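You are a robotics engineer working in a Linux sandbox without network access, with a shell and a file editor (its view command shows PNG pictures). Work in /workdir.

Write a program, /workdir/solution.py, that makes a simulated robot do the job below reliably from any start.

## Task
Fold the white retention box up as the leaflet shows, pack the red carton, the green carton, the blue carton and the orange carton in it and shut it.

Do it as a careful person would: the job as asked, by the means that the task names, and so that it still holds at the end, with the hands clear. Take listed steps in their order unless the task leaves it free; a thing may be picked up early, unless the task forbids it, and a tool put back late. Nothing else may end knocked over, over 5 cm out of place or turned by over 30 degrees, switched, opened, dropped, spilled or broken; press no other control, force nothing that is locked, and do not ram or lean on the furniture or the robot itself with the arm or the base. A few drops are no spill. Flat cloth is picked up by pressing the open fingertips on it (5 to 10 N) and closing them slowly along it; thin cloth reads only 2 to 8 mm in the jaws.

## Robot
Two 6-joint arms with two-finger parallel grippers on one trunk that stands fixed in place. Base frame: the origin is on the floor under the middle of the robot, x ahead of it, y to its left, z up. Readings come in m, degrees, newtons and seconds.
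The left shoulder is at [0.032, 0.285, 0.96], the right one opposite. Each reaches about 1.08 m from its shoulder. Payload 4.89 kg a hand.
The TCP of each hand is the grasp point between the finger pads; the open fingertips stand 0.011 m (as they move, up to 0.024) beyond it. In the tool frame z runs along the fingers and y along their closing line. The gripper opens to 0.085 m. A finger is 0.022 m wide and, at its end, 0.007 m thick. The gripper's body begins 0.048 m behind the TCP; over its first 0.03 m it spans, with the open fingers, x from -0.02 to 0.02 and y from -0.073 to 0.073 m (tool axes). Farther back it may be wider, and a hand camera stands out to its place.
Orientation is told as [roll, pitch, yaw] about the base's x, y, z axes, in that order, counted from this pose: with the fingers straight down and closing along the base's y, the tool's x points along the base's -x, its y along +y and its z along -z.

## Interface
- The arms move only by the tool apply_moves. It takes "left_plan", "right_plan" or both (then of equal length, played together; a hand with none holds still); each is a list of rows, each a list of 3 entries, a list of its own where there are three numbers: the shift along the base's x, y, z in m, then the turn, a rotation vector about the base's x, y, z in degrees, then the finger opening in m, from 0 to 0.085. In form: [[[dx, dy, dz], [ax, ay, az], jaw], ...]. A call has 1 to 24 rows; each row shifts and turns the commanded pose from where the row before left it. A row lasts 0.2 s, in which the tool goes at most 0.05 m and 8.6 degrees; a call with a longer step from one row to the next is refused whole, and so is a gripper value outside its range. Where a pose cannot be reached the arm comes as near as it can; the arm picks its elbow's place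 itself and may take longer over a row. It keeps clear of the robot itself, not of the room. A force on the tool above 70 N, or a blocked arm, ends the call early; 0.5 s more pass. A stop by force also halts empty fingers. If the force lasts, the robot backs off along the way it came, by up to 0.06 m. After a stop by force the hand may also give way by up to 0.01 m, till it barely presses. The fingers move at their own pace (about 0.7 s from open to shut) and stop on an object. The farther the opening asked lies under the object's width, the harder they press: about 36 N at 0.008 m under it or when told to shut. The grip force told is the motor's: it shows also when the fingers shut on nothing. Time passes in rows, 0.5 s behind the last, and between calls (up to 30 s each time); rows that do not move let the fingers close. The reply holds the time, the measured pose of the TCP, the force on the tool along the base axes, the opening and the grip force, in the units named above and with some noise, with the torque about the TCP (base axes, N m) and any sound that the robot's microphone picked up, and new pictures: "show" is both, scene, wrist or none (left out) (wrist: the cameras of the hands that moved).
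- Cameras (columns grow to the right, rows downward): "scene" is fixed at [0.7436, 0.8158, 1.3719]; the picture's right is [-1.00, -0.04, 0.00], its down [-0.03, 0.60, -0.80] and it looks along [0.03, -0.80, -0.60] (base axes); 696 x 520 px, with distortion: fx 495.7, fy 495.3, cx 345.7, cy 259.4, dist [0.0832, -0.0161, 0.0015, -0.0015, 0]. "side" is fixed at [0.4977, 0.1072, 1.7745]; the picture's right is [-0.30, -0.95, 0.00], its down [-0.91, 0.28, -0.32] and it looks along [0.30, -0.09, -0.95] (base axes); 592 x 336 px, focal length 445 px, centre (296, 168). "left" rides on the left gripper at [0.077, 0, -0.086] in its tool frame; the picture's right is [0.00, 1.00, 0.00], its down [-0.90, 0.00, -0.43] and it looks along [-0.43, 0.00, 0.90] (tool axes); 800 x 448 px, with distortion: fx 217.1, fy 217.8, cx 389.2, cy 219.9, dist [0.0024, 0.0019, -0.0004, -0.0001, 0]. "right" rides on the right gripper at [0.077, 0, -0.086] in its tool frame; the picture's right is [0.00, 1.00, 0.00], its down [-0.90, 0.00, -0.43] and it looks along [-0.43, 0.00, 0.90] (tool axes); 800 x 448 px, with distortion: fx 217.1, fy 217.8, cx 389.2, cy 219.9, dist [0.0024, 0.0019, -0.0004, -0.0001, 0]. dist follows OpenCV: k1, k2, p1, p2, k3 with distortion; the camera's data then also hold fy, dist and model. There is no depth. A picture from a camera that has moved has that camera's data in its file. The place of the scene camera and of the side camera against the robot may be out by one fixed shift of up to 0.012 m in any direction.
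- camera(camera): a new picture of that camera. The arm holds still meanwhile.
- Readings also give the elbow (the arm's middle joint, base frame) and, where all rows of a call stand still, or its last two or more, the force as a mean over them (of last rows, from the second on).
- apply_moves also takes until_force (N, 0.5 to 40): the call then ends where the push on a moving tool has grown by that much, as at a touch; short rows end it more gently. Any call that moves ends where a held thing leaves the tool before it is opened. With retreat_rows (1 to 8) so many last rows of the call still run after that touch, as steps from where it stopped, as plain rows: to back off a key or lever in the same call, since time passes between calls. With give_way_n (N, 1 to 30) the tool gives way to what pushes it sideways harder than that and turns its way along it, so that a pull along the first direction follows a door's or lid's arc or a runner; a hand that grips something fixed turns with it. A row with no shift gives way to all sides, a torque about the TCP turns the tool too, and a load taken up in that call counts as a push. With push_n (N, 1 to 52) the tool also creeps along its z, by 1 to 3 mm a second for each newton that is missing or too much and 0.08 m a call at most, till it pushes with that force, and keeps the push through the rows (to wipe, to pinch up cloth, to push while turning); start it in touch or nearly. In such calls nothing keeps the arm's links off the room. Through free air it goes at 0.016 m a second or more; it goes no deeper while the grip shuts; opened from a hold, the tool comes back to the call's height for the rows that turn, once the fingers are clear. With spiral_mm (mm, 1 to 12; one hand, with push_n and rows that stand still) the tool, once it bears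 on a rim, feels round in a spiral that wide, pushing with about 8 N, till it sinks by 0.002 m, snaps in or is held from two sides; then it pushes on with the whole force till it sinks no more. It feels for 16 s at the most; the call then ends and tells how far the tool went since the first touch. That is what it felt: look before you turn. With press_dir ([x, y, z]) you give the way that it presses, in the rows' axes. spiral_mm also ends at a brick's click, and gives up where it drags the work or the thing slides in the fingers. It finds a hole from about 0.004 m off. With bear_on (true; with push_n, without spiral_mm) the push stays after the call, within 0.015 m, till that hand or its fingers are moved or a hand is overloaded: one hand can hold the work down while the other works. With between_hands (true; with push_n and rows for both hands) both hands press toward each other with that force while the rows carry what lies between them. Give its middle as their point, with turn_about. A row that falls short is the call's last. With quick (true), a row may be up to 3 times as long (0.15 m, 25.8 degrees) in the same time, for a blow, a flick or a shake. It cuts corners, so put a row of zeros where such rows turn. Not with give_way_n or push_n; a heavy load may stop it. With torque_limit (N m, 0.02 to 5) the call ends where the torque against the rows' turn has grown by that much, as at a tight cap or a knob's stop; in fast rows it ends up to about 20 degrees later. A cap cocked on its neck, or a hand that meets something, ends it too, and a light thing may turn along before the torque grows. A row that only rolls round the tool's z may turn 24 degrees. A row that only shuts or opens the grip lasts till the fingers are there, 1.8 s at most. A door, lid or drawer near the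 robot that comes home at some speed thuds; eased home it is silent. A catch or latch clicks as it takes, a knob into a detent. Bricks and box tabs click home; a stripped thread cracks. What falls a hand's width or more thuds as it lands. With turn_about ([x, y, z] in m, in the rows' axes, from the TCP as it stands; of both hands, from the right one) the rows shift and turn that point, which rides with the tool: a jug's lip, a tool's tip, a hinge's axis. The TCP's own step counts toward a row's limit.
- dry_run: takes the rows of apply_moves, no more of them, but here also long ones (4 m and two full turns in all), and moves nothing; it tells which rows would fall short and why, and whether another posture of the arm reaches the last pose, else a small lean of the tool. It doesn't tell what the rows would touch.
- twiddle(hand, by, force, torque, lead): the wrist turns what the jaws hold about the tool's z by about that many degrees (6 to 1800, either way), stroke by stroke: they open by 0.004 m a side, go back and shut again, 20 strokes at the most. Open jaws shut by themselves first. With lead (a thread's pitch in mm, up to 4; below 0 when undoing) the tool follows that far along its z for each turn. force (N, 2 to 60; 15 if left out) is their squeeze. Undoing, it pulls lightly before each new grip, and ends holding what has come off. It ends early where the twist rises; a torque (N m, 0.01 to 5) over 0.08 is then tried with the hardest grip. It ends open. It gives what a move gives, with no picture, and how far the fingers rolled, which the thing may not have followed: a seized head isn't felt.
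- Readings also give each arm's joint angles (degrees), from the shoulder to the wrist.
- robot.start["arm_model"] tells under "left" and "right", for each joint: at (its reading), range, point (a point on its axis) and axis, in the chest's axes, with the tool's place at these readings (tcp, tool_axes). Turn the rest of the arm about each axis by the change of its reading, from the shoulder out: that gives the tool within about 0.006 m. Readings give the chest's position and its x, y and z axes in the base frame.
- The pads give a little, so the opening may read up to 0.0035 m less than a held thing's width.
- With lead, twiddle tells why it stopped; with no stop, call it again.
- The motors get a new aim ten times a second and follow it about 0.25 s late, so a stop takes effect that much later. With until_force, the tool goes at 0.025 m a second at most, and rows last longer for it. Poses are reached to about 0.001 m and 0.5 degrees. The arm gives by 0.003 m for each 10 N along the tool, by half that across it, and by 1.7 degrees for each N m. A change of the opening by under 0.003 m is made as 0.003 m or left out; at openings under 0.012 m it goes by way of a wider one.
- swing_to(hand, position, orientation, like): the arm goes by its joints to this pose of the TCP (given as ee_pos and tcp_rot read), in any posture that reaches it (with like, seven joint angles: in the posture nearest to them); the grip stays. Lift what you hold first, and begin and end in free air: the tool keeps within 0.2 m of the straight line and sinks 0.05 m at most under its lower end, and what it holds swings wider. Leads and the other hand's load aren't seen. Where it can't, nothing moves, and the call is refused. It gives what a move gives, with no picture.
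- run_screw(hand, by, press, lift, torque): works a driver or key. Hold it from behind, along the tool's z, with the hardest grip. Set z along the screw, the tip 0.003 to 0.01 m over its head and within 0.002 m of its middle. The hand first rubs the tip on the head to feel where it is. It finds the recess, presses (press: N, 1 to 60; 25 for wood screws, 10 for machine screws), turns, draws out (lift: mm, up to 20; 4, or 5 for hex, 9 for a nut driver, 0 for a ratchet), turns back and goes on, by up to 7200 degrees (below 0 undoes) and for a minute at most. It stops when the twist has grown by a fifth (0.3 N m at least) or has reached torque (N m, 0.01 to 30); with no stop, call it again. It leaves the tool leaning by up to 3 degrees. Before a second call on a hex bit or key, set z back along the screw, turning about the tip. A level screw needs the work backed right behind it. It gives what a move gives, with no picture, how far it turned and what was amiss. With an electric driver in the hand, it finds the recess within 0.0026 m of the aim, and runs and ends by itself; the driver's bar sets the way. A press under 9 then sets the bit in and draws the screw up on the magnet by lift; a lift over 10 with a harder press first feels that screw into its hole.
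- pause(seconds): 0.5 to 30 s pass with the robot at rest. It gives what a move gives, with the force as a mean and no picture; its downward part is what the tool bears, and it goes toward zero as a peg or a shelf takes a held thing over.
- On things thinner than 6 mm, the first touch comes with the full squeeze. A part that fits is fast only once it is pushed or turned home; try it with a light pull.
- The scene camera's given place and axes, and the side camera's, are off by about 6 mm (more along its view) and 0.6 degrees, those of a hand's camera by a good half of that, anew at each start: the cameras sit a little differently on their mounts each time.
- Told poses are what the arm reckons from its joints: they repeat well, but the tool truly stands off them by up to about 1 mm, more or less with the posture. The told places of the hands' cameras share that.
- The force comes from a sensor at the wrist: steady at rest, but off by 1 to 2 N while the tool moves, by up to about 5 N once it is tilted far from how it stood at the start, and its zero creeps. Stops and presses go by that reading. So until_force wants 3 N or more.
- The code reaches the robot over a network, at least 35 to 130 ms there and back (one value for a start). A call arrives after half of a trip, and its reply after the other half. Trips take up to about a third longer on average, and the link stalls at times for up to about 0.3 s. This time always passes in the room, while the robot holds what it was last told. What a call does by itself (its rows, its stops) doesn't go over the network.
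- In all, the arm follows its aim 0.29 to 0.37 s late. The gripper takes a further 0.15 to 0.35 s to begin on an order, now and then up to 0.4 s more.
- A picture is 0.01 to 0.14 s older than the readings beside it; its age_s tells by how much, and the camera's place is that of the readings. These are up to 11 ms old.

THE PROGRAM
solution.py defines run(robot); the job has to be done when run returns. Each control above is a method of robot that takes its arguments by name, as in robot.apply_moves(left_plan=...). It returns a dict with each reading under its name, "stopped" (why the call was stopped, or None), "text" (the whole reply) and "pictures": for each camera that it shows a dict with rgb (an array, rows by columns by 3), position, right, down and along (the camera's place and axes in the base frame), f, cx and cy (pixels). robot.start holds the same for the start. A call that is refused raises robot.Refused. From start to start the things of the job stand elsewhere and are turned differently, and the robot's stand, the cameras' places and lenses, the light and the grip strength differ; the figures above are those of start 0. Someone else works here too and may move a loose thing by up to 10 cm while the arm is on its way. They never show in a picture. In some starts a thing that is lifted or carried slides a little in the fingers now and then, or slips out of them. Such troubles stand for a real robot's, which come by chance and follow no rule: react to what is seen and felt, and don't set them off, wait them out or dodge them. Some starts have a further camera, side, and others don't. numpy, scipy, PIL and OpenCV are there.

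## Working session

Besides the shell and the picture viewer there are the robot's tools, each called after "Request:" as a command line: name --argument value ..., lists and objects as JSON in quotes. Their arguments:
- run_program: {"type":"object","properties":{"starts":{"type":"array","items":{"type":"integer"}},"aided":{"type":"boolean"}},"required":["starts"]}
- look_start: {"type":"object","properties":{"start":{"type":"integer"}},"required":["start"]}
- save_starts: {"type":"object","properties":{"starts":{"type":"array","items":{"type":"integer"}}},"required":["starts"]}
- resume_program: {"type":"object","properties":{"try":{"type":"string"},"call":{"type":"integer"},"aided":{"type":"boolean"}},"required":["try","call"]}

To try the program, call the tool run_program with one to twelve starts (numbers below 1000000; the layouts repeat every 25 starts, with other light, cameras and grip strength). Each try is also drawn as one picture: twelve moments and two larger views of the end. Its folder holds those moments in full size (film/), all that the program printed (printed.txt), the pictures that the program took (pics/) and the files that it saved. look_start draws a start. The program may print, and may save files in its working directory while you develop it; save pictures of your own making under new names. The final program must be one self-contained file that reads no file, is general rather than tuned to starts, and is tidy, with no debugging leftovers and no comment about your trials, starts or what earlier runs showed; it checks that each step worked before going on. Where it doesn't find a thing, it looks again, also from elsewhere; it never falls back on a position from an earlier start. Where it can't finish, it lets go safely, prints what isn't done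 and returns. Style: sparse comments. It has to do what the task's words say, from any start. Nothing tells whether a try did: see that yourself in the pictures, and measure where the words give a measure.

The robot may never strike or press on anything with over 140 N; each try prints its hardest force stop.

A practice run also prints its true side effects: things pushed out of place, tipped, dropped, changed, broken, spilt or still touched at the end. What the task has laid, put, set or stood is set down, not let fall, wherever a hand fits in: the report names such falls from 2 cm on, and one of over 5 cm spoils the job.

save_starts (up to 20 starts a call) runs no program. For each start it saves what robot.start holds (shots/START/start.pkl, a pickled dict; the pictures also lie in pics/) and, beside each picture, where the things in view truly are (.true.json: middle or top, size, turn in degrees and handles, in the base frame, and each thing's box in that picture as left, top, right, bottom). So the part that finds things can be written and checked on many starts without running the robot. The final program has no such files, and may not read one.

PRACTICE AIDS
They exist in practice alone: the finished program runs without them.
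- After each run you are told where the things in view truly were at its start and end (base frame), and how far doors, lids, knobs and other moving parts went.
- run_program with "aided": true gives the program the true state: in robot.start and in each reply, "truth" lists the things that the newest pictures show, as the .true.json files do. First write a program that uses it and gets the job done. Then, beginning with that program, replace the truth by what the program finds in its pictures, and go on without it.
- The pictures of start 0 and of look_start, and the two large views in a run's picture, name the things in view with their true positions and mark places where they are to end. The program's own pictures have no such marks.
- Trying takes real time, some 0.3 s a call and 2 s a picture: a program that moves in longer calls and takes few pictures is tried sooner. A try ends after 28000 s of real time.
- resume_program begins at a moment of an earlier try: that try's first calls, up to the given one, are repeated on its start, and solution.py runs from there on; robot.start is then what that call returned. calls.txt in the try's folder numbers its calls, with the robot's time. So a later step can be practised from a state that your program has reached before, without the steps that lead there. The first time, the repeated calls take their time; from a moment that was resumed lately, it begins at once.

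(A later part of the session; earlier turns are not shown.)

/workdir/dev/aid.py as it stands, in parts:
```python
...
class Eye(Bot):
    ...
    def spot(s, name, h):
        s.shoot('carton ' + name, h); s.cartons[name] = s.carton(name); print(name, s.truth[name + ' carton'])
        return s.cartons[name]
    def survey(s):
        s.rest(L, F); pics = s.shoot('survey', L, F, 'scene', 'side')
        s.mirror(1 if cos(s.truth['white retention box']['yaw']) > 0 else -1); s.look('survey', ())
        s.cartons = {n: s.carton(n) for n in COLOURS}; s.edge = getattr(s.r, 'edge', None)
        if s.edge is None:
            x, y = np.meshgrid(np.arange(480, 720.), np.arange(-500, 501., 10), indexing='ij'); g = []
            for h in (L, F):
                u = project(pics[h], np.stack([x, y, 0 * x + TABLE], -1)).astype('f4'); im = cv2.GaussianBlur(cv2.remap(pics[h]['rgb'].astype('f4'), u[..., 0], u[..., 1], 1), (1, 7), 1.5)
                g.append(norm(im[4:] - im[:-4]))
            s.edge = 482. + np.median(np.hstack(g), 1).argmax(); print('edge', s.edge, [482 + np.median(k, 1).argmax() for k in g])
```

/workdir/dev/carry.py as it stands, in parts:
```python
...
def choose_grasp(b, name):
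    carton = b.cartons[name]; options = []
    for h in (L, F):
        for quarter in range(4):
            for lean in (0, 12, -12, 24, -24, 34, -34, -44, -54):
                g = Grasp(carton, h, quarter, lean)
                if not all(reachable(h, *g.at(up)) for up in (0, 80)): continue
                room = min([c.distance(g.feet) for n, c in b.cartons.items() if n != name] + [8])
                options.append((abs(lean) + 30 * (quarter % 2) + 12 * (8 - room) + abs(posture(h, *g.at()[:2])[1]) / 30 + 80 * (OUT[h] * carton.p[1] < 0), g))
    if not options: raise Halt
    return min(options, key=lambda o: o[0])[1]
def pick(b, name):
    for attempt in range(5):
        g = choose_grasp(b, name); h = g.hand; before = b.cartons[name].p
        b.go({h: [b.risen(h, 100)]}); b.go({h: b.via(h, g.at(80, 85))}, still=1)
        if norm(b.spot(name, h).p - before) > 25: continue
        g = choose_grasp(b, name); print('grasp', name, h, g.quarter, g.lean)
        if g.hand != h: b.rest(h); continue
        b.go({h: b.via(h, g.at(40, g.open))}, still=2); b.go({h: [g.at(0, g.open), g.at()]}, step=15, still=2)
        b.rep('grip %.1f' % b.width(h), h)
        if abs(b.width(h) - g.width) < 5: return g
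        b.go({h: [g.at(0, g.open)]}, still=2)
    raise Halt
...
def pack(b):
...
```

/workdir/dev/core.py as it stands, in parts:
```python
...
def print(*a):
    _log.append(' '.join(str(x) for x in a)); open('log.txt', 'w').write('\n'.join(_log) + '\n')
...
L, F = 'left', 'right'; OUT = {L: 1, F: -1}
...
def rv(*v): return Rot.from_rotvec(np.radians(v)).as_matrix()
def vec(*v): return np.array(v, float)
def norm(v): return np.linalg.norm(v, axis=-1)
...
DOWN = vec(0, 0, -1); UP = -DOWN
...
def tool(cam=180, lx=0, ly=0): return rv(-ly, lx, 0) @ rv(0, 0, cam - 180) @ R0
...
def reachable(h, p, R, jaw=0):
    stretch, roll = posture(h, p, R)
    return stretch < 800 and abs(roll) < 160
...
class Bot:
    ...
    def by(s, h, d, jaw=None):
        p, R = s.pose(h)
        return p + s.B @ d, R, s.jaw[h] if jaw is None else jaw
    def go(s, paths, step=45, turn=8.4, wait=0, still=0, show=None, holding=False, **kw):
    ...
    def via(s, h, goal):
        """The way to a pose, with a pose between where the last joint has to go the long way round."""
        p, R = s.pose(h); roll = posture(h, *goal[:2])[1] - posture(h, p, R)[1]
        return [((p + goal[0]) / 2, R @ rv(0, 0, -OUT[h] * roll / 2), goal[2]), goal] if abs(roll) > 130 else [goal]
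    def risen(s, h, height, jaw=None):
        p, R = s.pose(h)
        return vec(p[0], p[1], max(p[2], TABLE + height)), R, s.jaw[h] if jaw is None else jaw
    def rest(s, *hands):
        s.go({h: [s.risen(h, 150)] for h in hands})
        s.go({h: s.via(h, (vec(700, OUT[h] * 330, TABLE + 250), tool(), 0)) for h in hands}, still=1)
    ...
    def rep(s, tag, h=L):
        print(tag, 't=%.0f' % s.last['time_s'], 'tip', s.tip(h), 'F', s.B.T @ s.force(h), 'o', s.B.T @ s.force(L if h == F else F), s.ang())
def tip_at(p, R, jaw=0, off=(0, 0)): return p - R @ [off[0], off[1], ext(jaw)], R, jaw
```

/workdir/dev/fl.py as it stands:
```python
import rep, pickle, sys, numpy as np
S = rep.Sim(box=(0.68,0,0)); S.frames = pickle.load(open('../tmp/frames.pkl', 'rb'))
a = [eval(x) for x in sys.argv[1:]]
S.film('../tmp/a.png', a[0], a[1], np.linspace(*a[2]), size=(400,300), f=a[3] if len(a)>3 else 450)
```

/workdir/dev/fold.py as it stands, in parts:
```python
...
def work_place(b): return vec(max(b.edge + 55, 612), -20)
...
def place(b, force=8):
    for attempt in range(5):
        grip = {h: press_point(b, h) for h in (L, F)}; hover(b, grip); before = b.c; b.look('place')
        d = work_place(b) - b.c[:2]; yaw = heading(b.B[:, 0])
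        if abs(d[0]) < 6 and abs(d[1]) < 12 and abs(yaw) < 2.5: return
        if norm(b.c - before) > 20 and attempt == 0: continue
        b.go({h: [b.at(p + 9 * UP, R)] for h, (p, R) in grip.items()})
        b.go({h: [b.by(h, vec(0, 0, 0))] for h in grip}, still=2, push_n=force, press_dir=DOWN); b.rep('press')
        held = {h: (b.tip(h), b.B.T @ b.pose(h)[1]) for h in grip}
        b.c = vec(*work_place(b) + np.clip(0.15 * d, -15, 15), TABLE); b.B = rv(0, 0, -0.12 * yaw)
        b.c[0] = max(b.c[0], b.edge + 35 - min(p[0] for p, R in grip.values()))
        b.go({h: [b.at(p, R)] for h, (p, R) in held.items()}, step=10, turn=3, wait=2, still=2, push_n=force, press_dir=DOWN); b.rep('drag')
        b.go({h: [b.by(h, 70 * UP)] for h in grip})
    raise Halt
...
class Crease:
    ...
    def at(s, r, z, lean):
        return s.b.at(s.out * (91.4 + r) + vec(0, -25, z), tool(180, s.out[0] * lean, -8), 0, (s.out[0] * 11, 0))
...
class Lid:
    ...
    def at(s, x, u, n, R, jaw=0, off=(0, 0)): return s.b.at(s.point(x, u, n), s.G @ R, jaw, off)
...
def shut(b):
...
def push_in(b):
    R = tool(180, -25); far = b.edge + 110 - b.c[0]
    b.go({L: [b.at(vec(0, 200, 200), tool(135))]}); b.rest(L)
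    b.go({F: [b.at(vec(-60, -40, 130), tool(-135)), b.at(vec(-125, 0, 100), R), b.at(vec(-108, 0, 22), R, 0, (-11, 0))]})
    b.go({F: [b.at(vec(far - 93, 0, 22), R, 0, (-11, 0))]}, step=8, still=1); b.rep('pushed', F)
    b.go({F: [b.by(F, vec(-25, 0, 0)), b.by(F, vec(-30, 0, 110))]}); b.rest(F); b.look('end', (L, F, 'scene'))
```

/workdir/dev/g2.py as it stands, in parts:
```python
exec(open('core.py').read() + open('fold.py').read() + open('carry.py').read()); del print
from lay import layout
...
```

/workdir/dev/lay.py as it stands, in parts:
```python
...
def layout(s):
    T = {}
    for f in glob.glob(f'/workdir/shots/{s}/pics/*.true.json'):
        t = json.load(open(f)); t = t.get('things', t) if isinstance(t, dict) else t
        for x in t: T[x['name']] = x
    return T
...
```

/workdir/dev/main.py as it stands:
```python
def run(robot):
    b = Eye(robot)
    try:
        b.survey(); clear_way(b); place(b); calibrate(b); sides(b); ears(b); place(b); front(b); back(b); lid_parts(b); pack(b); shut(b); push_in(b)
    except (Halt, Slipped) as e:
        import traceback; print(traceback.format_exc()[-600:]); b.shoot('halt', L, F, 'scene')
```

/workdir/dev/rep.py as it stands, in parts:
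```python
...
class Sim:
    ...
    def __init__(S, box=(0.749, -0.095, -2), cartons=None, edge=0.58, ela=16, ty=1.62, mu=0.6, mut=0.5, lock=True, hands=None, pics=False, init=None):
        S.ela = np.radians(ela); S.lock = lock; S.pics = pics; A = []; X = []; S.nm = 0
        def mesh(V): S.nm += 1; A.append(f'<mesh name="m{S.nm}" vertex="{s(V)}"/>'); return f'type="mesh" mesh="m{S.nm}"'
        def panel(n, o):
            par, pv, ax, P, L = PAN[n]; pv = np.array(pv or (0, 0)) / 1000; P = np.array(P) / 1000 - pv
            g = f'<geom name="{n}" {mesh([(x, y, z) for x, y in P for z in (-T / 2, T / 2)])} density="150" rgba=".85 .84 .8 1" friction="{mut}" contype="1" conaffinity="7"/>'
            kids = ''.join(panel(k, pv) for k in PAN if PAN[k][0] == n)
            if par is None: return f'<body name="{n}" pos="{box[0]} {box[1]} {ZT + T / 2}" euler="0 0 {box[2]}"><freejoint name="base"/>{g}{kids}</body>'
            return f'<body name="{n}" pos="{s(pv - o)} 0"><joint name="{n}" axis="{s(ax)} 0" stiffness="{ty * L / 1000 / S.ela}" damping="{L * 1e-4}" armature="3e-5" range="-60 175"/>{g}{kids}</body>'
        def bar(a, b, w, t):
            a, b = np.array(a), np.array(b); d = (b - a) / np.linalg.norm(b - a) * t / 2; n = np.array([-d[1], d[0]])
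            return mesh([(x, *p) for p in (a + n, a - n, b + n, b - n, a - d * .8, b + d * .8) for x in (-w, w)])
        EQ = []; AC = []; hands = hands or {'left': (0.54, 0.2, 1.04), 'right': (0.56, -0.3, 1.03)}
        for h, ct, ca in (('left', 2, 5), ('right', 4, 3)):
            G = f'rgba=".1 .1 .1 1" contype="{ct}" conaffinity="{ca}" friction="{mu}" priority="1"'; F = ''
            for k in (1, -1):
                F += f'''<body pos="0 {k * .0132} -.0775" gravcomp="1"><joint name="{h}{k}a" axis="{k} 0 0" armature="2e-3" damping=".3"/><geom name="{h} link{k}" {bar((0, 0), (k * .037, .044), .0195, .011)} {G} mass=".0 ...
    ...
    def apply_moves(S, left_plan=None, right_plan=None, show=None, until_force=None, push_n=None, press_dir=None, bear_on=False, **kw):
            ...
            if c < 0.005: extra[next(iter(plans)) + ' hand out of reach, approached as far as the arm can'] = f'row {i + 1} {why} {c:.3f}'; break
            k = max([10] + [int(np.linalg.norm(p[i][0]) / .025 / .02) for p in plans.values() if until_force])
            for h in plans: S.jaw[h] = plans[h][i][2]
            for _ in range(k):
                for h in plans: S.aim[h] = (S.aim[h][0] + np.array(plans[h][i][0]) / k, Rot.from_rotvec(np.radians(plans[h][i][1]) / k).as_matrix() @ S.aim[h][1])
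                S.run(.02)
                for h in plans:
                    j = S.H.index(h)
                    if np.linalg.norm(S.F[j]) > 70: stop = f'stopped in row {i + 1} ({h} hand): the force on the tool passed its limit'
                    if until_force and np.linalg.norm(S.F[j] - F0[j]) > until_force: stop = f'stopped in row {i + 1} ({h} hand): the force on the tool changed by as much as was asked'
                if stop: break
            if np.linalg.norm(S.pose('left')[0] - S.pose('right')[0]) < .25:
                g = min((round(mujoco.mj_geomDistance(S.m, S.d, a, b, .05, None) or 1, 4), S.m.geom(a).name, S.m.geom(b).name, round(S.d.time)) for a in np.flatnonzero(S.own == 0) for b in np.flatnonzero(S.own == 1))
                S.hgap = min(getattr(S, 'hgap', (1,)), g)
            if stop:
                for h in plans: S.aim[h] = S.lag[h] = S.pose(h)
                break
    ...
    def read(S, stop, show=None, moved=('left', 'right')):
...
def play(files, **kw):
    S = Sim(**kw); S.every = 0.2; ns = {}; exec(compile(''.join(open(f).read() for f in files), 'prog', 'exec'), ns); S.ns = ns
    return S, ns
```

```bash
cd /workdir/dev; python - <<'EOF'
s = open('carry.py').read()
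s = s.replace("(0, 12, -12, 24, -24, 34, -34, -44, -54)", "(0, 12, -12, 24, -24, 34, -34)")
s = s.replace("""    if not options: raise Halt
    return min(options, key=lambda o: o[0])[1]
""", """    return min(options, key=lambda o: o[0])[1] if options else None
def draw_nearer(b, name):
    h = L if b.cartons[name].p[1] > 0 else F
    home = vec(60, OUT[h] * 420, 0) - b.cartons[name].p * [1, 1, 0]; home /= norm(home); R = tool(OUT[h] * 90, *48 * home[:2])
    def W(up): return tip_at(b.cartons[name].p + (b.cartons[name].size[2] / 2 + up) * UP, R)
    if not reachable(h, *W(60)): raise Halt
    b.go({h: [b.risen(h, 100)]}); b.go({h: b.via(h, W(70))}, still=1); b.spot(name, h)
    if not reachable(h, *W(12)): raise Halt
    b.go({h: [W(40), W(12)]}); b.go({h: [b.by(h, vec(0, 0, 0))]}, still=2, push_n=7, press_dir=DOWN); b.rep('on carton', h)
    b.go({h: [b.by(h, b.B.T @ home * 110)]}, step=10, wait=1, still=1, push_n=7, press_dir=DOWN); b.go({h: [b.by(h, 70 * UP)]}, still=1)
    b.cartons[name].p = b.cartons[name].p + 100 * home; b.spot(name, h)
""")
s = s.replace("""        g = choose_grasp(b, name); h = g.hand; before""", """        g = choose_grasp(b, name)
        if not g: draw_nearer(b, name); continue
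        h = g.hand; before""")
s = s.replace("""        g = choose_grasp(b, name); print('grasp', name, h, g.quarter, g.lean)
        if g.hand != h: b.rest(h); continue
""", """        g = choose_grasp(b, name)
        if not g or g.hand != h: b.rest(h); continue
        print('grasp', name, h, g.quarter, g.lean)
""")
open('carry.py', 'w').write(s)
s = open('rep.py').read()
s = s.replace("S.ela = np.radians(ela);", "S.edge = edge * 1000; S.ela = np.radians(ela);")
open('rep.py', 'w').write(s)
EOF
cat > t3.py <<'EOF'
import rep, time, numpy as np, pickle, sys
from lay import layout
T = layout(int(sys.argv[1])); b = T['white retention box']
kw = dict(mu=0.9, mut=0.4, box=(*b['centre'][:2], b['yaw']), cartons={n: (*T[n + ' carton']['centre'][:2], T[n + ' carton']['yaw']) for n in rep.COL})
S, ns = rep.play((sys.argv[3] if len(sys.argv) > 3 else 'core.py fold.py carry.py aid.py main.py').split(), **{**kw, **(eval('dict(%s)' % sys.argv[2]) if len(sys.argv) > 2 else {})})
t = time.time(); ns['run'](S); print('%.0f s sim, %.0f s real, %d calls, gap %.3f' % (S.d.time, time.time() - t, S.calls, S.gap), S.touch, getattr(S, 'hgap', None), {k: round(float(v)) for k, v in S.minq.items()})
pickle.dump(S.frames, open('../tmp/frames.pkl', 'wb'))
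EOF
python t3.py 24 "edge=0.56"; cut -c1-190 log.txt | awk 'NR<14 || /STOP|Error|put|look (place|folded|shut|end)|grasp|File/' | tail -60
```

```text
31 s sim, 23 s real, 17 calls, gap 0.220 {} None {'left': 64, 'right': 86}
look survey t=3 tip [ 81.6 295.1 225.2] F [0. 0. 0.] o [0. 0. 0.]  box [756.  -29.  741.5] 154.0 0
blue {'name': 'blue carton', 'centre': [0.702, -0.39, 0.7505], 'yaw': np.float64(-117.0), 'tilt': 0}
grasp blue left 0 0
grip 35.9 t=10 tip [109.7 348.1   7.8] F [-0.1  0.   4.3] o [0. 0. 0.]  box [756.  -29.  741.5] 154.0 0
put 35.9 t=14 tip [178.9 403.4   7.8] F [0.  0.  0.1] o [0. 0. 0.]  box [756.  -29.  741.5] 154.0 0
blue {'name': 'blue carton', 'centre': [0.74, -0.47, 0.7505], 'yaw': np.float64(-117.0), 'tilt': 0}
look place t=23 tip [  0. 160. 130.] F [0. 0. 0.] o [0. 0. 0.]  box [756.  -29.  741.5] 154.0 0
press t=26 tip [ -0.  160.1   4.4] F [0.5 0.2 8. ] o [ 0.5 -0.3  8. ]  box [756.  -29.  741.6] 154.0 0
STOP stopped in row 20 (left hand): the force on the tool passed its limit t=30 tip [ 52.1 -80.4   4.5] F [2.3 0.4 9.3] o [-0.9 -0.4  8.6]  box [671.    6.3 741.6] 165.3 0
Traceback (most recent call last):
  File "prog", line 425, in run
  File "prog", line 136, in place
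  File "prog", line 85, in go
```

```bash
cd /workdir/dev; python fl.py "[.3,-.1,1.0]" "[.66,-.03,.74]" "(26,30.4,8)" 380
```

```text
(no output)
```

View /workdir/tmp/a.png

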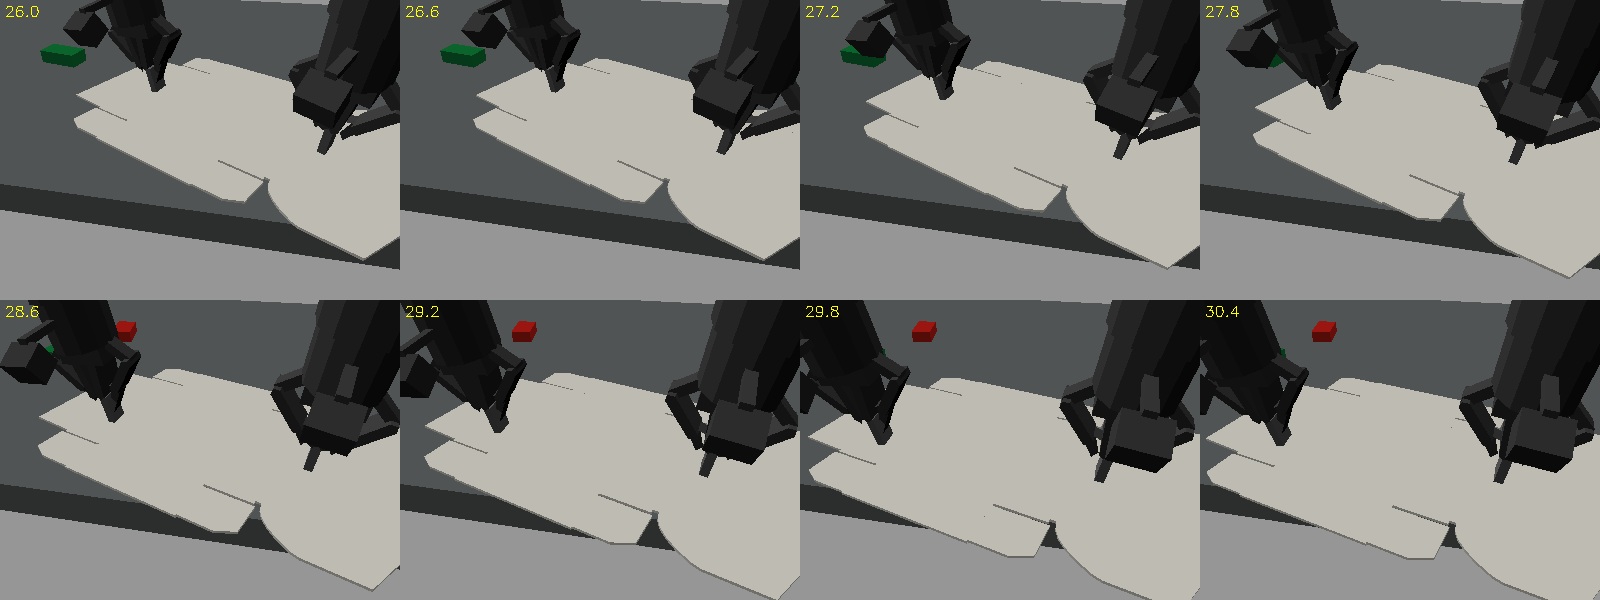

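```bash
cd /workdir/dev; python - <<'EOF'
s = open('fold.py').read()
a = s.index("        b.c = vec(*work_place(b) + np.clip"); e = s.index("        b.go({h: [b.by(h, 70 * UP)] for h in grip})")
s = s[:a] + """        start = b.c; d += np.clip(0.15 * d, -15, 15); d[0] = max(d[0], b.edge + 35 - min(p[0] for p, R in grip.values()) - start[0]); paths = {L: [], F: []}
        for t in np.linspace(0, 1, 6)[1:]:
            b.c = start + t * vec(*d, 0); b.B = rv(0, 0, yaw * (1 - 1.1 * t))
            for h in paths: paths[h].append(b.at(*held[h]))
        b.go(paths, step=12, turn=3, wait=2, still=2, push_n=force, press_dir=DOWN); b.rep('drag')
""" + s[e:]
open('fold.py', 'w').write(s)
s = open('rep.py').read()
s = s.replace("if np.linalg.norm(S.F[j]) > 70: stop", "S.over = getattr(S, 'over', 0) * .7 + (np.linalg.norm(S.F[j]) > 70)\n                    if S.over > 1.6: stop")
open('rep.py', 'w').write(s)
EOF
python t3.py 24 "edge=0.56"; cut -c1-190 log.txt | awk '/STOP|Error|put|look (place|folded|shut|end)|grasp|File/' | tail -60
```

```text
83 s sim, 47 s real, 42 calls, gap 0.095 {} (0.05, 'left body', 'right body', 57) {'left': 64, 'right': 70}
grasp blue left 0 0
put 35.9 t=14 tip [178.9 403.4   7.8] F [0.  0.  0.1] o [0. 0. 0.]  box [756.  -29.  741.5] 154.0 0
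look place t=23 tip [  0. 160. 130.] F [0. 0. 0.] o [0. 0. 0.]  box [756.  -29.  741.5] 154.0 0
look place t=34 tip [ -1.8 151.6 130. ] F [0. 0. 0.] o [0. 0. 0.]  box [630.7  17.3 741.6] 171.8 0
look place t=42 tip [  1.8 158.7 130. ] F [0. 0. 0.] o [0. 0. 0.]  box [625.6  18.7 741.6] 175.5 0
look place t=51 tip [  0.8 159.2 130. ] F [0. 0. 0.] o [0. 0. 0.]  box [620.3  19.3 741.6] 177.7 0
STOP stopped in row 24 (left hand): the force on the tool passed its limit t=83 tip [-75.5 -25.2  32.2] F [-11.5   0.9  14.6] o [ 3.2  1.3 34. ] RS=131 RBE=-3 RFE=-2 LS=19 box [623.2  19.3 7
  File "prog", line 427, in run
  File "prog", line 166, in sides
  File "prog", line 153, in overbend
  File "prog", line 85, in go
```

```bash
cd /workdir/dev; cat > r1.py <<'EOF'
def run(robot):
    b = Eye(robot)
    try:
        b.survey(); pack(b); shut(b); push_in(b)
    except (Halt, Slipped) as e:
        import traceback; print(traceback.format_exc()[-600:])
EOF
python t3.py 24 "edge=0.57,box=(0.625,0.02,180),mu=0.8,mut=0.5,init={'side':(152,90),'ear':(145,85),'front wall':(90,90),'wall top':(97,90),'inner wall':(100,90),'back wall':(87,38),'lid':(25,8),'wing':(152,88),'flap':(105,59)}" "core.py fold.py carry.py aid.py r1.py"; cut -c1-250 log.txt | sed 's/[LR][FB]E=[0-9]* //g; s/[LR]S=[0-9]* //g; s/FW=90 WT=90 IW=90//' | awk '/STOP|Error|put|look (place|folded|shut|end|lid)|grasp|File|carton/' | cut -c1-170 | tail -60
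```

```text
204 s sim, 80 s real, 109 calls, gap 0.086 {('right lid wing', 'right foll-1'): (5.0, 151.3), ('lid', 'right foll-1'): (3.3, 151.9)} (0.05, 'left body', 'right body', 152) {'left': 26, 'right': 36}
red {'name': 'red carton', 'centre': [1.026, 0.198, 0.7505], 'yaw': np.float64(9.0), 'tilt': 0}
grasp red right 2 24
put 35.9 t=16 tip [ 217.9 -380.5    9.1] F [0.  0.  0.2] o [0. 0. 0.]  BW=34 L=7 RLW=88 LLW=88 LF=59 box [625.   20.  741.6] 180.0 0
red {'name': 'red carton', 'centre': [0.84, 0.4, 0.7505], 'yaw': np.float64(9.0), 'tilt': 0}
red {'name': 'red carton', 'centre': [0.84, 0.4, 0.7505], 'yaw': np.float64(9.0), 'tilt': 0}
grasp red right 2 0
put 35.9 t=32 tip [ 38.  -26.   12.3] F [0.  0.  0.3] o [0. 0. 0.]  BW=34 L=7 RLW=88 LLW=88 LF=59 box [625.   20.  741.6] 180.0 0
look put red t=35 tip [ 75.  350.  225.2] F [0. 0. 0.] o [0. 0. 0.]  BW=34 L=7 RLW=88 LLW=88 LF=59 box [625.   20.  741.6] 180.0 0
red {'name': 'red carton', 'centre': [0.663, 0.0463, 0.7537], 'yaw': np.float64(0.2), 'tilt': 0}
green {'name': 'green carton', 'centre': [0.883, 0.258, 0.7505], 'yaw': np.float64(79.0), 'tilt': 0}
grasp green right 2 0
put 35.9 t=55 tip [-38.  -26.   12.4] F [0.  0.  0.3] o [0. 0. 0.]  BW=34 L=7 RLW=88 LLW=88 LF=59 box [625.   20.  741.6] 180.0 0
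look put green t=58 tip [ 75.  350.  225.2] F [0. 0. 0.] o [0. 0. 0.]  BW=34 L=7 RLW=88 LLW=88 LF=59 box [625.   20.  741.6] 180.0 0
green {'name': 'green carton', 'centre': [0.587, 0.0463, 0.7537], 'yaw': np.float64(0.2), 'tilt': 0}
blue {'name': 'blue carton', 'centre': [0.702, -0.39, 0.7505], 'yaw': np.float64(-117.0), 'tilt': 0}
grasp blue left 0 0
put 35.9 t=81 tip [38.  28.  11.8] F [0.  0.  0.3] o [0. 0. 0.]  BW=34 L=7 RLW=88 LLW=88 LF=59 box [625.   20.  741.6] 180.0 0
look put blue t=84 tip [ 38.   28.  103.1] F [0. 0. 0.] o [0. 0. 0.]  BW=34 L=7 RLW=88 LLW=88 LF=59 box [625.   20.  741.6] 180.0 0
blue {'name': 'blue carton', 'centre': [0.663, -0.0082, 0.7536], 'yaw': np.float64(180.0), 'tilt': 0}
orange {'name': 'orange carton', 'centre': [1.102, -0.3, 0.7505], 'yaw': np.float64(147.0), 'tilt': 0}
on carton t=96 tip [477.  320.   24.9] F [-0.9 -0.4  7. ] o [0. 0. 0.]  BW=34 L=7 RLW=88 LLW=88 LF=59 box [625.   20.  741.6] 180.0 0
orange {'name': 'orange carton', 'centre': [1.0017, -0.3054, 0.7505], 'yaw': np.float64(157.4), 'tilt': 0}
orange {'name': 'orange carton', 'centre': [1.0017, -0.3054, 0.7505], 'yaw': np.float64(157.4), 'tilt': 0}
grasp orange left 0 24
put 35.9 t=114 tip [217.6 421.1   9.2] F [0.  0.  0.2] o [0. 0. 0.]  BW=34 L=7 RLW=88 LLW=88 LF=59 box [625.   20.  741.6] 180.0 0
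orange {'name': 'orange carton', 'centre': [0.84, -0.4, 0.7505], 'yaw': np.float64(157.4), 'tilt': 0}
orange {'name': 'orange carton', 'centre': [0.84, -0.4, 0.7505], 'yaw': np.float64(157.4), 'tilt': 0}
grasp orange left 0 0
put 35.9 t=134 tip [-38.   28.   11.6] F [0.  0.  0.3] o [0. 0. 0.]  BW=34 L=7 RLW=88 LLW=88 LF=59 box [625.   20.  741.6] 180.0 0
look put orange t=136 tip [-38.  28. 103.] F [0. 0. 0.] o [0. 0. 0.]  BW=34 L=7 RLW=88 LLW=88 LF=59 box [625.   20.  741.6] 180.0 0
orange {'name': 'orange carton', 'centre': [0.587, -0.0082, 0.7536], 'yaw': np.float64(180.0), 'tilt': 0}
look lid 28 t=156 tip [ -0.3  54.1 106.4] F [-2.5  3.6  1.4] o [-6.1 -0.4 39. ]  BW=90 L=26 RLW=88 LLW=88 LF=59 box [623.9  20.  741.6] -179.5 0
look lid 53 t=162 tip [ 0.7 33.7 91.4] F [-0.9  1.3  2.7] o [0. 0. 0.]  BW=90 L=52 RLW=88 LLW=88 LF=59 box [623.6  20.4 741.6] -179.7 0
look lid 68 t=166 tip [ 0.2 32.9 76.1] F [-0.4 -0.9  4.2] o [0. 0. 0.]  BW=90 L=67 RLW=88 LLW=88 LF=59 box [623.6  20.4 741.6] -179.7 0
look lid 89 t=178 tip [  0.4  58.2 117.9] F [0. 0. 0.] o [0. 0. 0.]  BW=88 L=90 RLW=88 LLW=88 LF=89 box [623.3  20.5 741.6] -179.7 0
look shut t=187 tip [  0.4  58.2 118. ] F [0. 0. 0.] o [0. 0. 0.]  BW=88 L=92 RLW=88 LLW=88 LF=87 box [623.3  20.5 741.6] -179.7 0
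look end t=204 tip [ 18.7 350.8 225.2] F [0. 0. 0.] o [0. 0. 0.]  BW=88 L=92 RLW=88 LLW=88 LF=87 box [678.9  20.7 741.6] -179.6 0
```

```bash
cd /workdir/dev; cat core.py fold.py carry.py aid.py main.py > ../solution.py
```

```text
(no output)
```

Request:
run_program --starts '[24,0,10]' --aided true

```text
start 24: the program crashed; ended at 4 s after 6 calls; force stops 0; side effects: none; picture: runs/032_start24/film.png
truly, at the start (base frame, m): white retention box middle [0.756, -0.029, 0.741], turned 154.0 degrees; red carton middle [1.026, 0.198, 0.75], turned 9.0 degrees; white retention box inside top [0.755, -0.031, 0.743], turned 154.0 degrees; green carton middle [0.883, 0.258, 0.75], turned 79.0 degrees; blue carton middle [0.702, -0.39, 0.75], turned -117.0 degrees; orange carton middle [1.102, -0.3, 0.75], turned 147.0 degrees; white retention box right front ear middle [0.694, 0.114, 0.741], turned to -0.0 degrees (shut 90.0, open 0.0); white retention box right side middle [0.65, 0.022, 0.741], turned to -0.0 degrees (shut 90.0, open 0.0); white retention box right lid wing middle [0.571, -0.167, 0.741], turned to 0.0 degrees (shut 90.0, open 0.0); white retention box lid flap middle [0.628, -0.295, 0.741], turned to 0.0 degrees (shut 90.0, open 0.0); white retention box lid middle [0.669, -0.211, 0.741], turned to -0.0 degrees (shut 90.0, open 0.0); white retention box right back ear middle [0.605, -0.071, 0.741], turned to 0.0 degrees (shut 90.0, open 0.0); white retention box back wall middle [0.711, -0.123, 0.741], turned to -0.0 degrees (shut 90.0, open 0.0); white retention box front wall middle [0.801, 0.064, 0.741], turned to -0.0 degrees (shut 90.0, open 0.0); white retention box wall top middle [0.814, 0.091, 0.741],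 turned to -0.0 degrees (shut 90.0, open 0.0); white retention box inner wall middle [0.827, 0.117, 0.741], turned to -0.0 degrees (shut 90.0, open 0.0)
truly, at the end (base frame, m): white retention box middle [0.756, -0.029, 0.741], turned 154.0 degrees; red carton middle [1.026, 0.198, 0.75], turned 9.0 degrees; white retention box inside top [0.755, -0.031, 0.743], turned 154.0 degrees; green carton middle [0.883, 0.258, 0.75], turned 79.0 degrees; blue carton middle [0.702, -0.39, 0.75], turned -117.0 degrees; orange carton middle [1.102, -0.3, 0.75], turned 147.0 degrees; white retention box lid flap middle [0.628, -0.295, 0.741], turned to 0.0 degrees (shut 90.0, open 0.0); white retention box left lid wing middle [0.764, -0.26, 0.741], turned to 0.0 degrees (shut 90.0, open 0.0); white retention box lid middle [0.669, -0.211, 0.741], turned to -0.0 degrees (shut 90.0, open 0.0); white retention box left back ear middle [0.818, -0.173, 0.741], turned to 0.0 degrees (shut 90.0, open 0.0); white retention box right lid wing middle [0.571, -0.167, 0.741], turned to 0.0 degrees (shut 90.0, open 0.0); white retention box back wall middle [0.711, -0.123, 0.741], turned to -0.0 degrees (shut 90.0, open 0.0); white retention box right front ear middle [0.694, 0.114, 0.741], turned to -0.0 degrees (shut 90.0, open 0.0); white retention box inner wall middle [0.827, 0.117, 0.741], turned to -0.0 degrees (shut 90.0, open 0.0); white retention box wall top middle [0.814, 0.091, 0.741], turned to -0.0 degrees (shut 90.0, open 0.0); white retention box right back ear middle [0.605, -0.071, 0.741], turned to 0.0 degrees (shut 90.0, open 0.0)
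truly, parts that move: white retention box right front ear turns from 90 (shut) to 0 (open) degrees: -0 at the start, -0 to -0 on the way, -0 at the end; white retention box right side turns from 90 (shut) to 0 (open) degrees: -0 at the start, -0 to -0 on the way, -0 at the end; white retention box right lid wing turns from 90 (shut) to 0 (open) degrees: 0 at the start, 0 to 0 on the way, 0 at the end; white retention box lid flap turns from 90 (shut) to 0 (open) degrees: 0 at the start, 0 to 0 on the way, 0 at the end; white retention box lid turns from 90 (shut) to 0 (open) degrees: -0 at the start, -0 to -0 on the way, -0 at the end; white retention box right back ear turns from 90 (shut) to 0 (open) degrees: 0 at the start, 0 to 0 on the way, 0 at the end; white retention box back wall turns from 90 (shut) to 0 (open) degrees: -0 at the start, -0 to -0 on the way, -0 at the end; white retention box front wall turns from 90 (shut) to 0 (open) degrees: -0 at the start, -0 to -0 on the way, -0 at the end
Traceback (most recent call last):
  File "solution.py", line 427, in run
    b.survey(); clear_way(b); place(b); calibrate(b); sides(b); ears(b); place(b); front(b); back(b); lid_parts(b); pack(b); shut(b); push_in(b)
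                ~~~~~~~~~^^^
  File "solution.py", line 364, in clear_way
    names = [n for n, c in b.cartons.items() if in_the_way(b, c.p, 65)]
                                                ~~~~~~~~~~^^^^^^^^^^^^
  File "solution.py", line 348, in in_the_way
    goal = vec(*work_place(b), TABLE); yaw = heading(b.B[:, 0])
                ~~~~~~~~~~^^^
  File "solution.py", line 117, in work_place
    def work_place(b): return vec(max(b.edge + 55, 612), -20)
                                      ~~~~~~~^~~~
TypeError: unsupported operand type(s) for +: 'function' and 'int'

start 0: the program crashed; ended at 4 s after 6 calls; force stops 0; side effects: none; picture: runs/032_start0/film.png
truly, at the start (base frame, m): white retention box middle [0.758, -0.028, 0.741], turned -41.0 degrees; red carton middle [0.907, 0.421, 0.75], turned 113.0 degrees; white retention box inside top [0.759, -0.027, 0.743], turned -41.0 degrees; green carton middle [0.845, 0.325, 0.75], turned -139.0 degrees; blue carton middle [0.665, -0.337, 0.75], turned 31.0 degrees; orange carton middle [0.868, -0.366, 0.75], turned 47.0 degrees; white retention box inner wall middle [0.652, -0.151, 0.741], turned to -0.0 degrees (shut 90.0, open 0.0); white retention box wall top middle [0.671, -0.129, 0.741], turned to -0.0 degrees (shut 90.0, open 0.0); white retention box left front ear middle [0.602, -0.029, 0.741], turned to -0.0 degrees (shut 90.0, open 0.0); white retention box front wall middle [0.691, -0.106, 0.741], turned to -0.0 degrees (shut 90.0, open 0.0); white retention box left side middle [0.669, 0.049, 0.741], turned to -0.0 degrees (shut 90.0, open 0.0); white retention box right front ear middle [0.78, -0.183, 0.741], turned to -0.0 degrees (shut 90.0, open 0.0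); white retention box left back ear middle [0.736, 0.126, 0.741], turned to 0.0 degrees (shut 90.0, open 0.0); white retention box left lid wing middle [0.811, 0.197, 0.741], turned to 0.0 degrees (shut 90.0, open 0.0); white retention box right side middle [0.848, -0.106, 0.741], turned to -0.0 degrees (shut 90.0, open 0.0)
truly, at the end (base frame, m): white retention box middle [0.758, -0.028, 0.741], turned -41.0 degrees; red carton middle [0.907, 0.421, 0.75], turned 113.0 degrees; white retention box inside top [0.759, -0.027, 0.743], turned -41.0 degrees; green carton middle [0.845, 0.325, 0.75], turned -139.0 degrees; blue carton middle [0.665, -0.337, 0.75], turned 31.0 degrees; orange carton middle [0.868, -0.366, 0.75], turned 47.0 degrees; white retention box right front ear middle [0.78, -0.183, 0.741], turned to -0.0 degrees (shut 90.0, open 0.0); white retention box left lid wing middle [0.811, 0.197, 0.741], turned to 0.0 degrees (shut 90.0, open 0.0); white retention box inner wall middle [0.652, -0.151, 0.741], turned to -0.0 degrees (shut 90.0, open 0.0); white retention box wall top middle [0.671, -0.129, 0.741], turned to -0.0 degrees (shut 90.0, open 0.0); white retention box left back ear middle [0.736, 0.126, 0.741], turned to 0.0 degrees (shut 90.0, open 0.0); white retention box front wall middle [0.691, -0.106, 0.741], turned to -0.0 degrees (shut 90.0, open 0.0); white retention box right side middle [0.848, -0.106, 0.741], turned to -0.0 degrees (shut 90.0, open 0.0); white retention box lid middle [0.89, 0.124, 0.741], turned to 0.0 degrees (shut 90.0, open 0.0); white retention box left side middle [0.669, 0.049, 0.741], turned to -0.0 degrees (shut 90.0, open 0.0); white retention box lid flap middle [0.951, 0.195, 0.741], turned to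 0.0 degrees (shut 90.0, open 0.0)
truly, parts that move: white retention box inner wall turns from 90 (shut) to 0 (open) degrees: -0 at the start, -0 to -0 on the way, -0 at the end; white retention box wall top turns from 90 (shut) to 0 (open) degrees: -0 at the start, -0 to -0 on the way, -0 at the end; white retention box left front ear turns from 90 (shut) to 0 (open) degrees: -0 at the start, -0 to -0 on the way, -0 at the end; white retention box front wall turns from 90 (shut) to 0 (open) degrees: -0 at the start, -0 to -0 on the way, -0 at the end; white retention box left side turns from 90 (shut) to 0 (open) degrees: -0 at the start, -0 to -0 on the way, -0 at the end; white retention box right front ear turns from 90 (shut) to 0 (open) degrees: -0 at the start, -0 to -0 on the way, -0 at the end; white retention box left back ear turns from 90 (shut) to 0 (open) degrees: 0 at the start, 0 to 0 on the way, 0 at the end; white retention box left lid wing turns from 90 (shut) to 0 (open) degrees: 0 at the start, 0 to 0 on the way, 0 at the end
Traceback (most recent call last):
  File "solution.py", line 427, in run
    b.survey(); clear_way(b); place(b); calibrate(b); sides(b); ears(b); place(b); front(b); back(b); lid_parts(b); pack(b); shut(b); push_in(b)
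                ~~~~~~~~~^^^
  File "solution.py", line 364, in clear_way
    names = [n for n, c in b.cartons.items() if in_the_way(b, c.p, 65)]
                                                ~~~~~~~~~~^^^^^^^^^^^^
  File "solution.py", line 348, in in_the_way
    goal = vec(*work_place(b), TABLE); yaw = heading(b.B[:, 0])
                ~~~~~~~~~~^^^
  File "solution.py", line 117, in work_place
    def work_place(b): return vec(max(b.edge + 55, 612), -20)
                                      ~~~~~~~^~~~
TypeError: unsupported operand type(s) for +: 'function' and 'int'

start 10: the program crashed; ended at 4 s after 6 calls; force stops 0; side effects: none; picture: runs/032_start10/film.png
truly, at the start (base frame, m): white retention box middle [0.787, -0.1, 0.741], turned 146.0 degrees; red carton middle [0.708, 0.243, 0.75], turned 148.0 degrees; white retention box inside top [0.786, -0.101, 0.743], turned 146.0 degrees; green carton middle [0.854, 0.179, 0.75], turned 33.0 degrees; blue carton middle [0.921, -0.28, 0.75], turned 101.0 degrees; orange carton middle [0.824, -0.391, 0.75], turned -72.0 degrees; white retention box lid flap middle [0.622, -0.344, 0.741], turned to 0.0 degrees (shut 90.0, open 0.0); white retention box right lid wing middle [0.584, -0.209, 0.741], turned to 0.0 degrees (shut 90.0, open 0.0); white retention box lid middle [0.674, -0.267, 0.741], turned to 0.0 degrees (shut 90.0, open 0.0); white retention box right back ear middle [0.632, -0.119, 0.741], turned to 0.0 degrees (shut 90.0, open 0.0); white retention box left lid wing middle [0.761, -0.329, 0.741], turned to 0.0 degrees (shut 90.0, open 0.0); white retention box back wall middle [0.729, -0.185, 0.741], turned to -0.0 degrees (shut 90.0, open 0.0); white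 retention box right front ear middle [0.747, 0.051, 0.741], turned to -0.0 degrees (shut 90.0, open 0.0); white retention box right side middle [0.69, -0.034, 0.741], turned to 0.0 degrees (shut 90.0, open 0.0); white retention box left back ear middle [0.827, -0.251, 0.741], turned to 0.0 degrees (shut 90.0, open 0.0)
truly, at the end (base frame, m): white retention box middle [0.787, -0.1, 0.741], turned 146.0 degrees; red carton middle [0.708, 0.243, 0.75], turned 148.0 degrees; white retention box inside top [0.786, -0.101, 0.743], turned 146.0 degrees; green carton middle [0.854, 0.179, 0.75], turned 33.0 degrees; blue carton middle [0.921, -0.28, 0.75], turned 101.0 degrees; orange carton middle [0.824, -0.391, 0.75], turned -72.0 degrees; white retention box left lid wing middle [0.761, -0.329, 0.741], turned to 0.0 degrees (shut 90.0, open 0.0); white retention box lid middle [0.674, -0.267, 0.741], turned to 0.0 degrees (shut 90.0, open 0.0); white retention box lid flap middle [0.622, -0.344, 0.741], turned to 0.0 degrees (shut 90.0, open 0.0); white retention box back wall middle [0.729, -0.185, 0.741], turned to -0.0 degrees (shut 90.0, open 0.0); white retention box left back ear middle [0.827, -0.251, 0.741], turned to 0.0 degrees (shut 90.0, open 0.0); white retention box right lid wing middle [0.584, -0.209, 0.741], turned to 0.0 degrees (shut 90.0, open 0.0); white retention box right back ear middle [0.632, -0.119, 0.741], turned to 0.0 degrees (shut 90.0, open 0.0); white retention box left side middle [0.885, -0.166, 0.741], turned to -0.0 degrees (shut 90.0, open 0.0); white retention box right front ear middle [0.747, 0.051, 0.741], turned to -0.0 degrees (shut 90.0, open 0.0); white retention box right side middle [0.69, -0.034, 0.741], turned to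 0.0 degrees (shut 90.0, open 0.0)
truly, parts that move: white retention box lid flap turns from 90 (shut) to 0 (open) degrees: 0 at the start, 0 to 0 on the way, 0 at the end; white retention box right lid wing turns from 90 (shut) to 0 (open) degrees: 0 at the start, 0 to 0 on the way, 0 at the end; white retention box lid turns from 90 (shut) to 0 (open) degrees: 0 at the start, 0 to 0 on the way, 0 at the end; white retention box right back ear turns from 90 (shut) to 0 (open) degrees: 0 at the start, 0 to 0 on the way, 0 at the end; white retention box left lid wing turns from 90 (shut) to 0 (open) degrees: 0 at the start, 0 to 0 on the way, 0 at the end; white retention box back wall turns from 90 (shut) to 0 (open) degrees: -0 at the start, -0 to -0 on the way, -0 at the end; white retention box right front ear turns from 90 (shut) to 0 (open) degrees: -0 at the start, -0 to -0 on the way, -0 at the end; white retention box right side turns from 90 (shut) to 0 (open) degrees: 0 at the start, 0 to 0 on the way, 0 at the end
Traceback (most recent call last):
  File "solution.py", line 427, in run
    b.survey(); clear_way(b); place(b); calibrate(b); sides(b); ears(b); place(b); front(b); back(b); lid_parts(b); pack(b); shut(b); push_in(b)
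                ~~~~~~~~~^^^
  File "solution.py", line 364, in clear_way
    names = [n for n, c in b.cartons.items() if in_the_way(b, c.p, 65)]
                                                ~~~~~~~~~~^^^^^^^^^^^^
  File "solution.py", line 348, in in_the_way
    goal = vec(*work_place(b), TABLE); yaw = heading(b.B[:, 0])
                ~~~~~~~~~~^^^
  File "solution.py", line 117, in work_place
    def work_place(b): return vec(max(b.edge + 55, 612), -20)
                                      ~~~~~~~^~~~
TypeError: unsupported operand type(s) for +: 'function' and 'int'
```

```bash
cd /workdir/dev; sed -i "s/s.edge = getattr(s.r, 'edge', None)/s.edge = s.r.edge if type(s.r).__name__ == 'Sim' else None/" aid.py; cat core.py fold.py carry.py aid.py main.py > ../solution.py
```

```text
(no output)
```

Request:
run_program --starts '[24,0]' --aided true

```text
start 24: the program ran to its end; ended at 41 s after 33 calls; force stops 0; side effects: ret box on the floor; picture: runs/033_start24/film.png
truly, at the start (base frame, m): white retention box middle [0.756, -0.029, 0.741], turned 154.0 degrees; red carton middle [1.026, 0.198, 0.75], turned 9.0 degrees; white retention box inside top [0.755, -0.031, 0.743], turned 154.0 degrees; green carton middle [0.883, 0.258, 0.75], turned 79.0 degrees; blue carton middle [0.702, -0.39, 0.75], turned -117.0 degrees; orange carton middle [1.102, -0.3, 0.75], turned 147.0 degrees; white retention box right front ear middle [0.694, 0.114, 0.741], turned to -0.0 degrees (shut 90.0, open 0.0); white retention box right side middle [0.65, 0.022, 0.741], turned to -0.0 degrees (shut 90.0, open 0.0); white retention box right lid wing middle [0.571, -0.167, 0.741], turned to 0.0 degrees (shut 90.0, open 0.0); white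 retention box lid flap middle [0.628, -0.295, 0.741], turned to 0.0 degrees (shut 90.0, open 0.0); white retention box lid middle [0.669, -0.211, 0.741], turned to -0.0 degrees (shut 90.0, open 0.0); white retention box right back ear middle [0.605, -0.071, 0.741], turned to 0.0 degrees (shut 90.0, open 0.0); white retention box back wall middle [0.711, -0.123, 0.741], turned to -0.0 degrees (shut 90.0, open 0.0); white retention box front wall middle [0.801, 0.064, 0.741], turned to -0.0 degrees (shut 90.0, open 0.0); white retention box wall top middle [0.814, 0.091, 0.741], turned to -0.0 degrees (shut 90.0, open 0.0); white retention box inner wall middle [0.827, 0.117, 0.741], turned to -0.0 degrees (shut 90.0, open 0.0)
truly, at the end (base frame, m): white retention box middle [0.397, 0.198, 0.002], turned -2.0 degrees; red carton middle [1.026, 0.198, 0.75], turned 9.0 degrees; white retention box inside top [0.397, 0.196, 0.0], turned -2.0 degrees; green carton middle [0.883, 0.258, 0.75], turned 79.0 degrees; blue carton middle [0.685, -0.469, 0.75], turned -117.0 degrees; orange carton middle [1.102, -0.3, 0.75], turned 147.0 degrees
truly, parts that move: white retention box right front ear turns from 90 (shut) to 0 (open) degrees: -0 at the start, -0 to 0.1 on the way, 0.1 at the end; white retention box right side turns from 90 (shut) to 0 (open) degrees: -0 at the start, -0 to 0.1 on the way, 0.1 at the end; white retention box right lid wing turns from 90 (shut) to 0 (open) degrees: 0 at the start, 0 to 0 on the way, -0 at the end; white retention box lid flap turns from 90 (shut) to 0 (open) degrees: 0 at the start, 0 to 0 on the way, 0 at the end; white retention box lid turns from 90 (shut) to 0 (open) degrees: -0 at the start, -0 to -0 on the way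, 0 at the end; white retention box right back ear turns from 90 (shut) to 0 (open) degrees: 0 at the start, 0 to 0 on the way, 0 at the end; white retention box back wall turns from 90 (shut) to 0 (open) degrees: -0 at the start, -0 to 0.1 on the way, 0.1 at the end; white retention box front wall turns from 90 (shut) to 0 (open) degrees: -0 at the start, -0 to 0.2 on the way, 0.2 at the end

start 0: the program ran to its end; ended at 244 s after 142 calls; force stops 0; side effects: ret box is still touched; picture: runs/033_start0/film.png
truly, at the start (base frame, m): white retention box middle [0.758, -0.028, 0.741], turned -41.0 degrees; red carton middle [0.907, 0.421, 0.75], turned 113.0 degrees; white retention box inside top [0.759, -0.027, 0.743], turned -41.0 degrees; green carton middle [0.845, 0.325, 0.75], turned -139.0 degrees; blue carton middle [0.665, -0.337, 0.75], turned 31.0 degrees; orange carton middle [0.868, -0.366, 0.75], turned 47.0 degrees; white retention box inner wall middle [0.652, -0.151, 0.741], turned to -0.0 degrees (shut 90.0, open 0.0); white retention box wall top middle [0.671, -0.129, 0.741], turned to -0.0 degrees (shut 90.0, open 0.0); white retention box left front ear middle [0.602, -0.029, 0.741], turned to -0.0 degrees (shut 90.0, open 0.0); white retention box front wall middle [0.691, -0.106, 0.741], turned to -0.0 degrees (shut 90.0, open 0.0); white retention box left side middle [0.669, 0.049, 0.741], turned to -0.0 degrees (shut 90.0, open 0.0); white retention box right front ear middle [0.78, -0.183, 0.741], turned to -0.0 degrees (shut 90.0, open 0.0); white retention box left back ear middle [0.736, 0.126, 0.741], turned to 0.0 degrees (shut 90.0, open 0.0); white retention box left lid wing middle [0.811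, 0.197, 0.741], turned to 0.0 degrees (shut 90.0, open 0.0); white retention box right side middle [0.848, -0.106, 0.741], turned to -0.0 degrees (shut 90.0, open 0.0)
truly, at the end (base frame, m): white retention box middle [0.615, -0.02, 0.741], turned 0.0 degrees; red carton middle [0.907, 0.421, 0.75], turned 113.0 degrees; white retention box inside top [0.615, -0.018, 0.743], turned 0.0 degrees; green carton middle [0.774, 0.4, 0.75], turned -139.0 degrees; blue carton middle [0.665, -0.337, 0.75], turned 31.0 degrees; orange carton middle [0.868, -0.366, 0.75], turned 47.0 degrees; white retention box right back ear middle [0.679, 0.058, 0.771], turned to 83.0 degrees (shut 90.0, open 0.0); white retention box right side middle [0.709, -0.019, 0.768], turned to 84.2 degrees (shut 90.0, open 0.0); white retention box back wall middle [0.614, 0.084, 0.741], turned to 0.1 degrees (shut 90.0, open 0.0); white retention box left back ear middle [0.549, 0.056, 0.77], turned to 83.6 degrees (shut 90.0, open 0.0); white retention box right front ear middle [0.68, -0.096, 0.771], turned to 82.4 degrees (shut 90.0, open 0.0); white retention box left side middle [0.521, -0.02, 0.768], turned to 85.0 degrees (shut 90.0, open 0.0); white retention box left front ear middle [0.55, -0.095, 0.77], turned to 87.3 degrees (shut 90.0, open 0.0); white retention box front wall middle [0.615, -0.123, 0.742], turned to 0.0 degrees (shut 90.0, open 0.0); white retention box inner wall middle [0.616, -0.182, 0.742], turned to 0.0 degrees (shut 90.0, open 0.0); white retention box wall top middle [0.616, -0.153, 0.742], turned to 0.3 degrees (shut 90.0, open 0.0)
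truly, parts that move: white retention box inner wall turns from 90 (shut) to 0 (open) degrees: -0 at the start, -0 to -0 on the way, 0 at the end; white retention box wall top turns from 90 (shut) to 0 (open) degrees: -0 at the start, -0 to 0.4 on the way, 0.3 at the end; white retention box left front ear turns from 90 (shut) to 0 (open) degrees: -0 at the start, -67.4 to 151.2 on the way, 87.3 at the end; white retention box front wall turns from 90 (shut) to 0 (open) degrees: -0 at the start, -0 to 1.6 on the way, 0 at the end; white retention box left side turns from 90 (shut) to 0 (open) degrees: -0 at the start, -0 to 157.6 on the way, 85 at the end; white retention box right front ear turns from 90 (shut) to 0 (open) degrees: -0 at the start, -72.1 to 145 on the way, 82.4 at the end; white retention box left back ear turns from 90 (shut) to 0 (open) degrees: 0 at the start, -67.3 to 144.9 on the way, 83.6 at the end; white retention box left lid wing turns from 90 (shut) to 0 (open) degrees: 0 at the start, 0 to 0.2 on the way, 0 at the end
```

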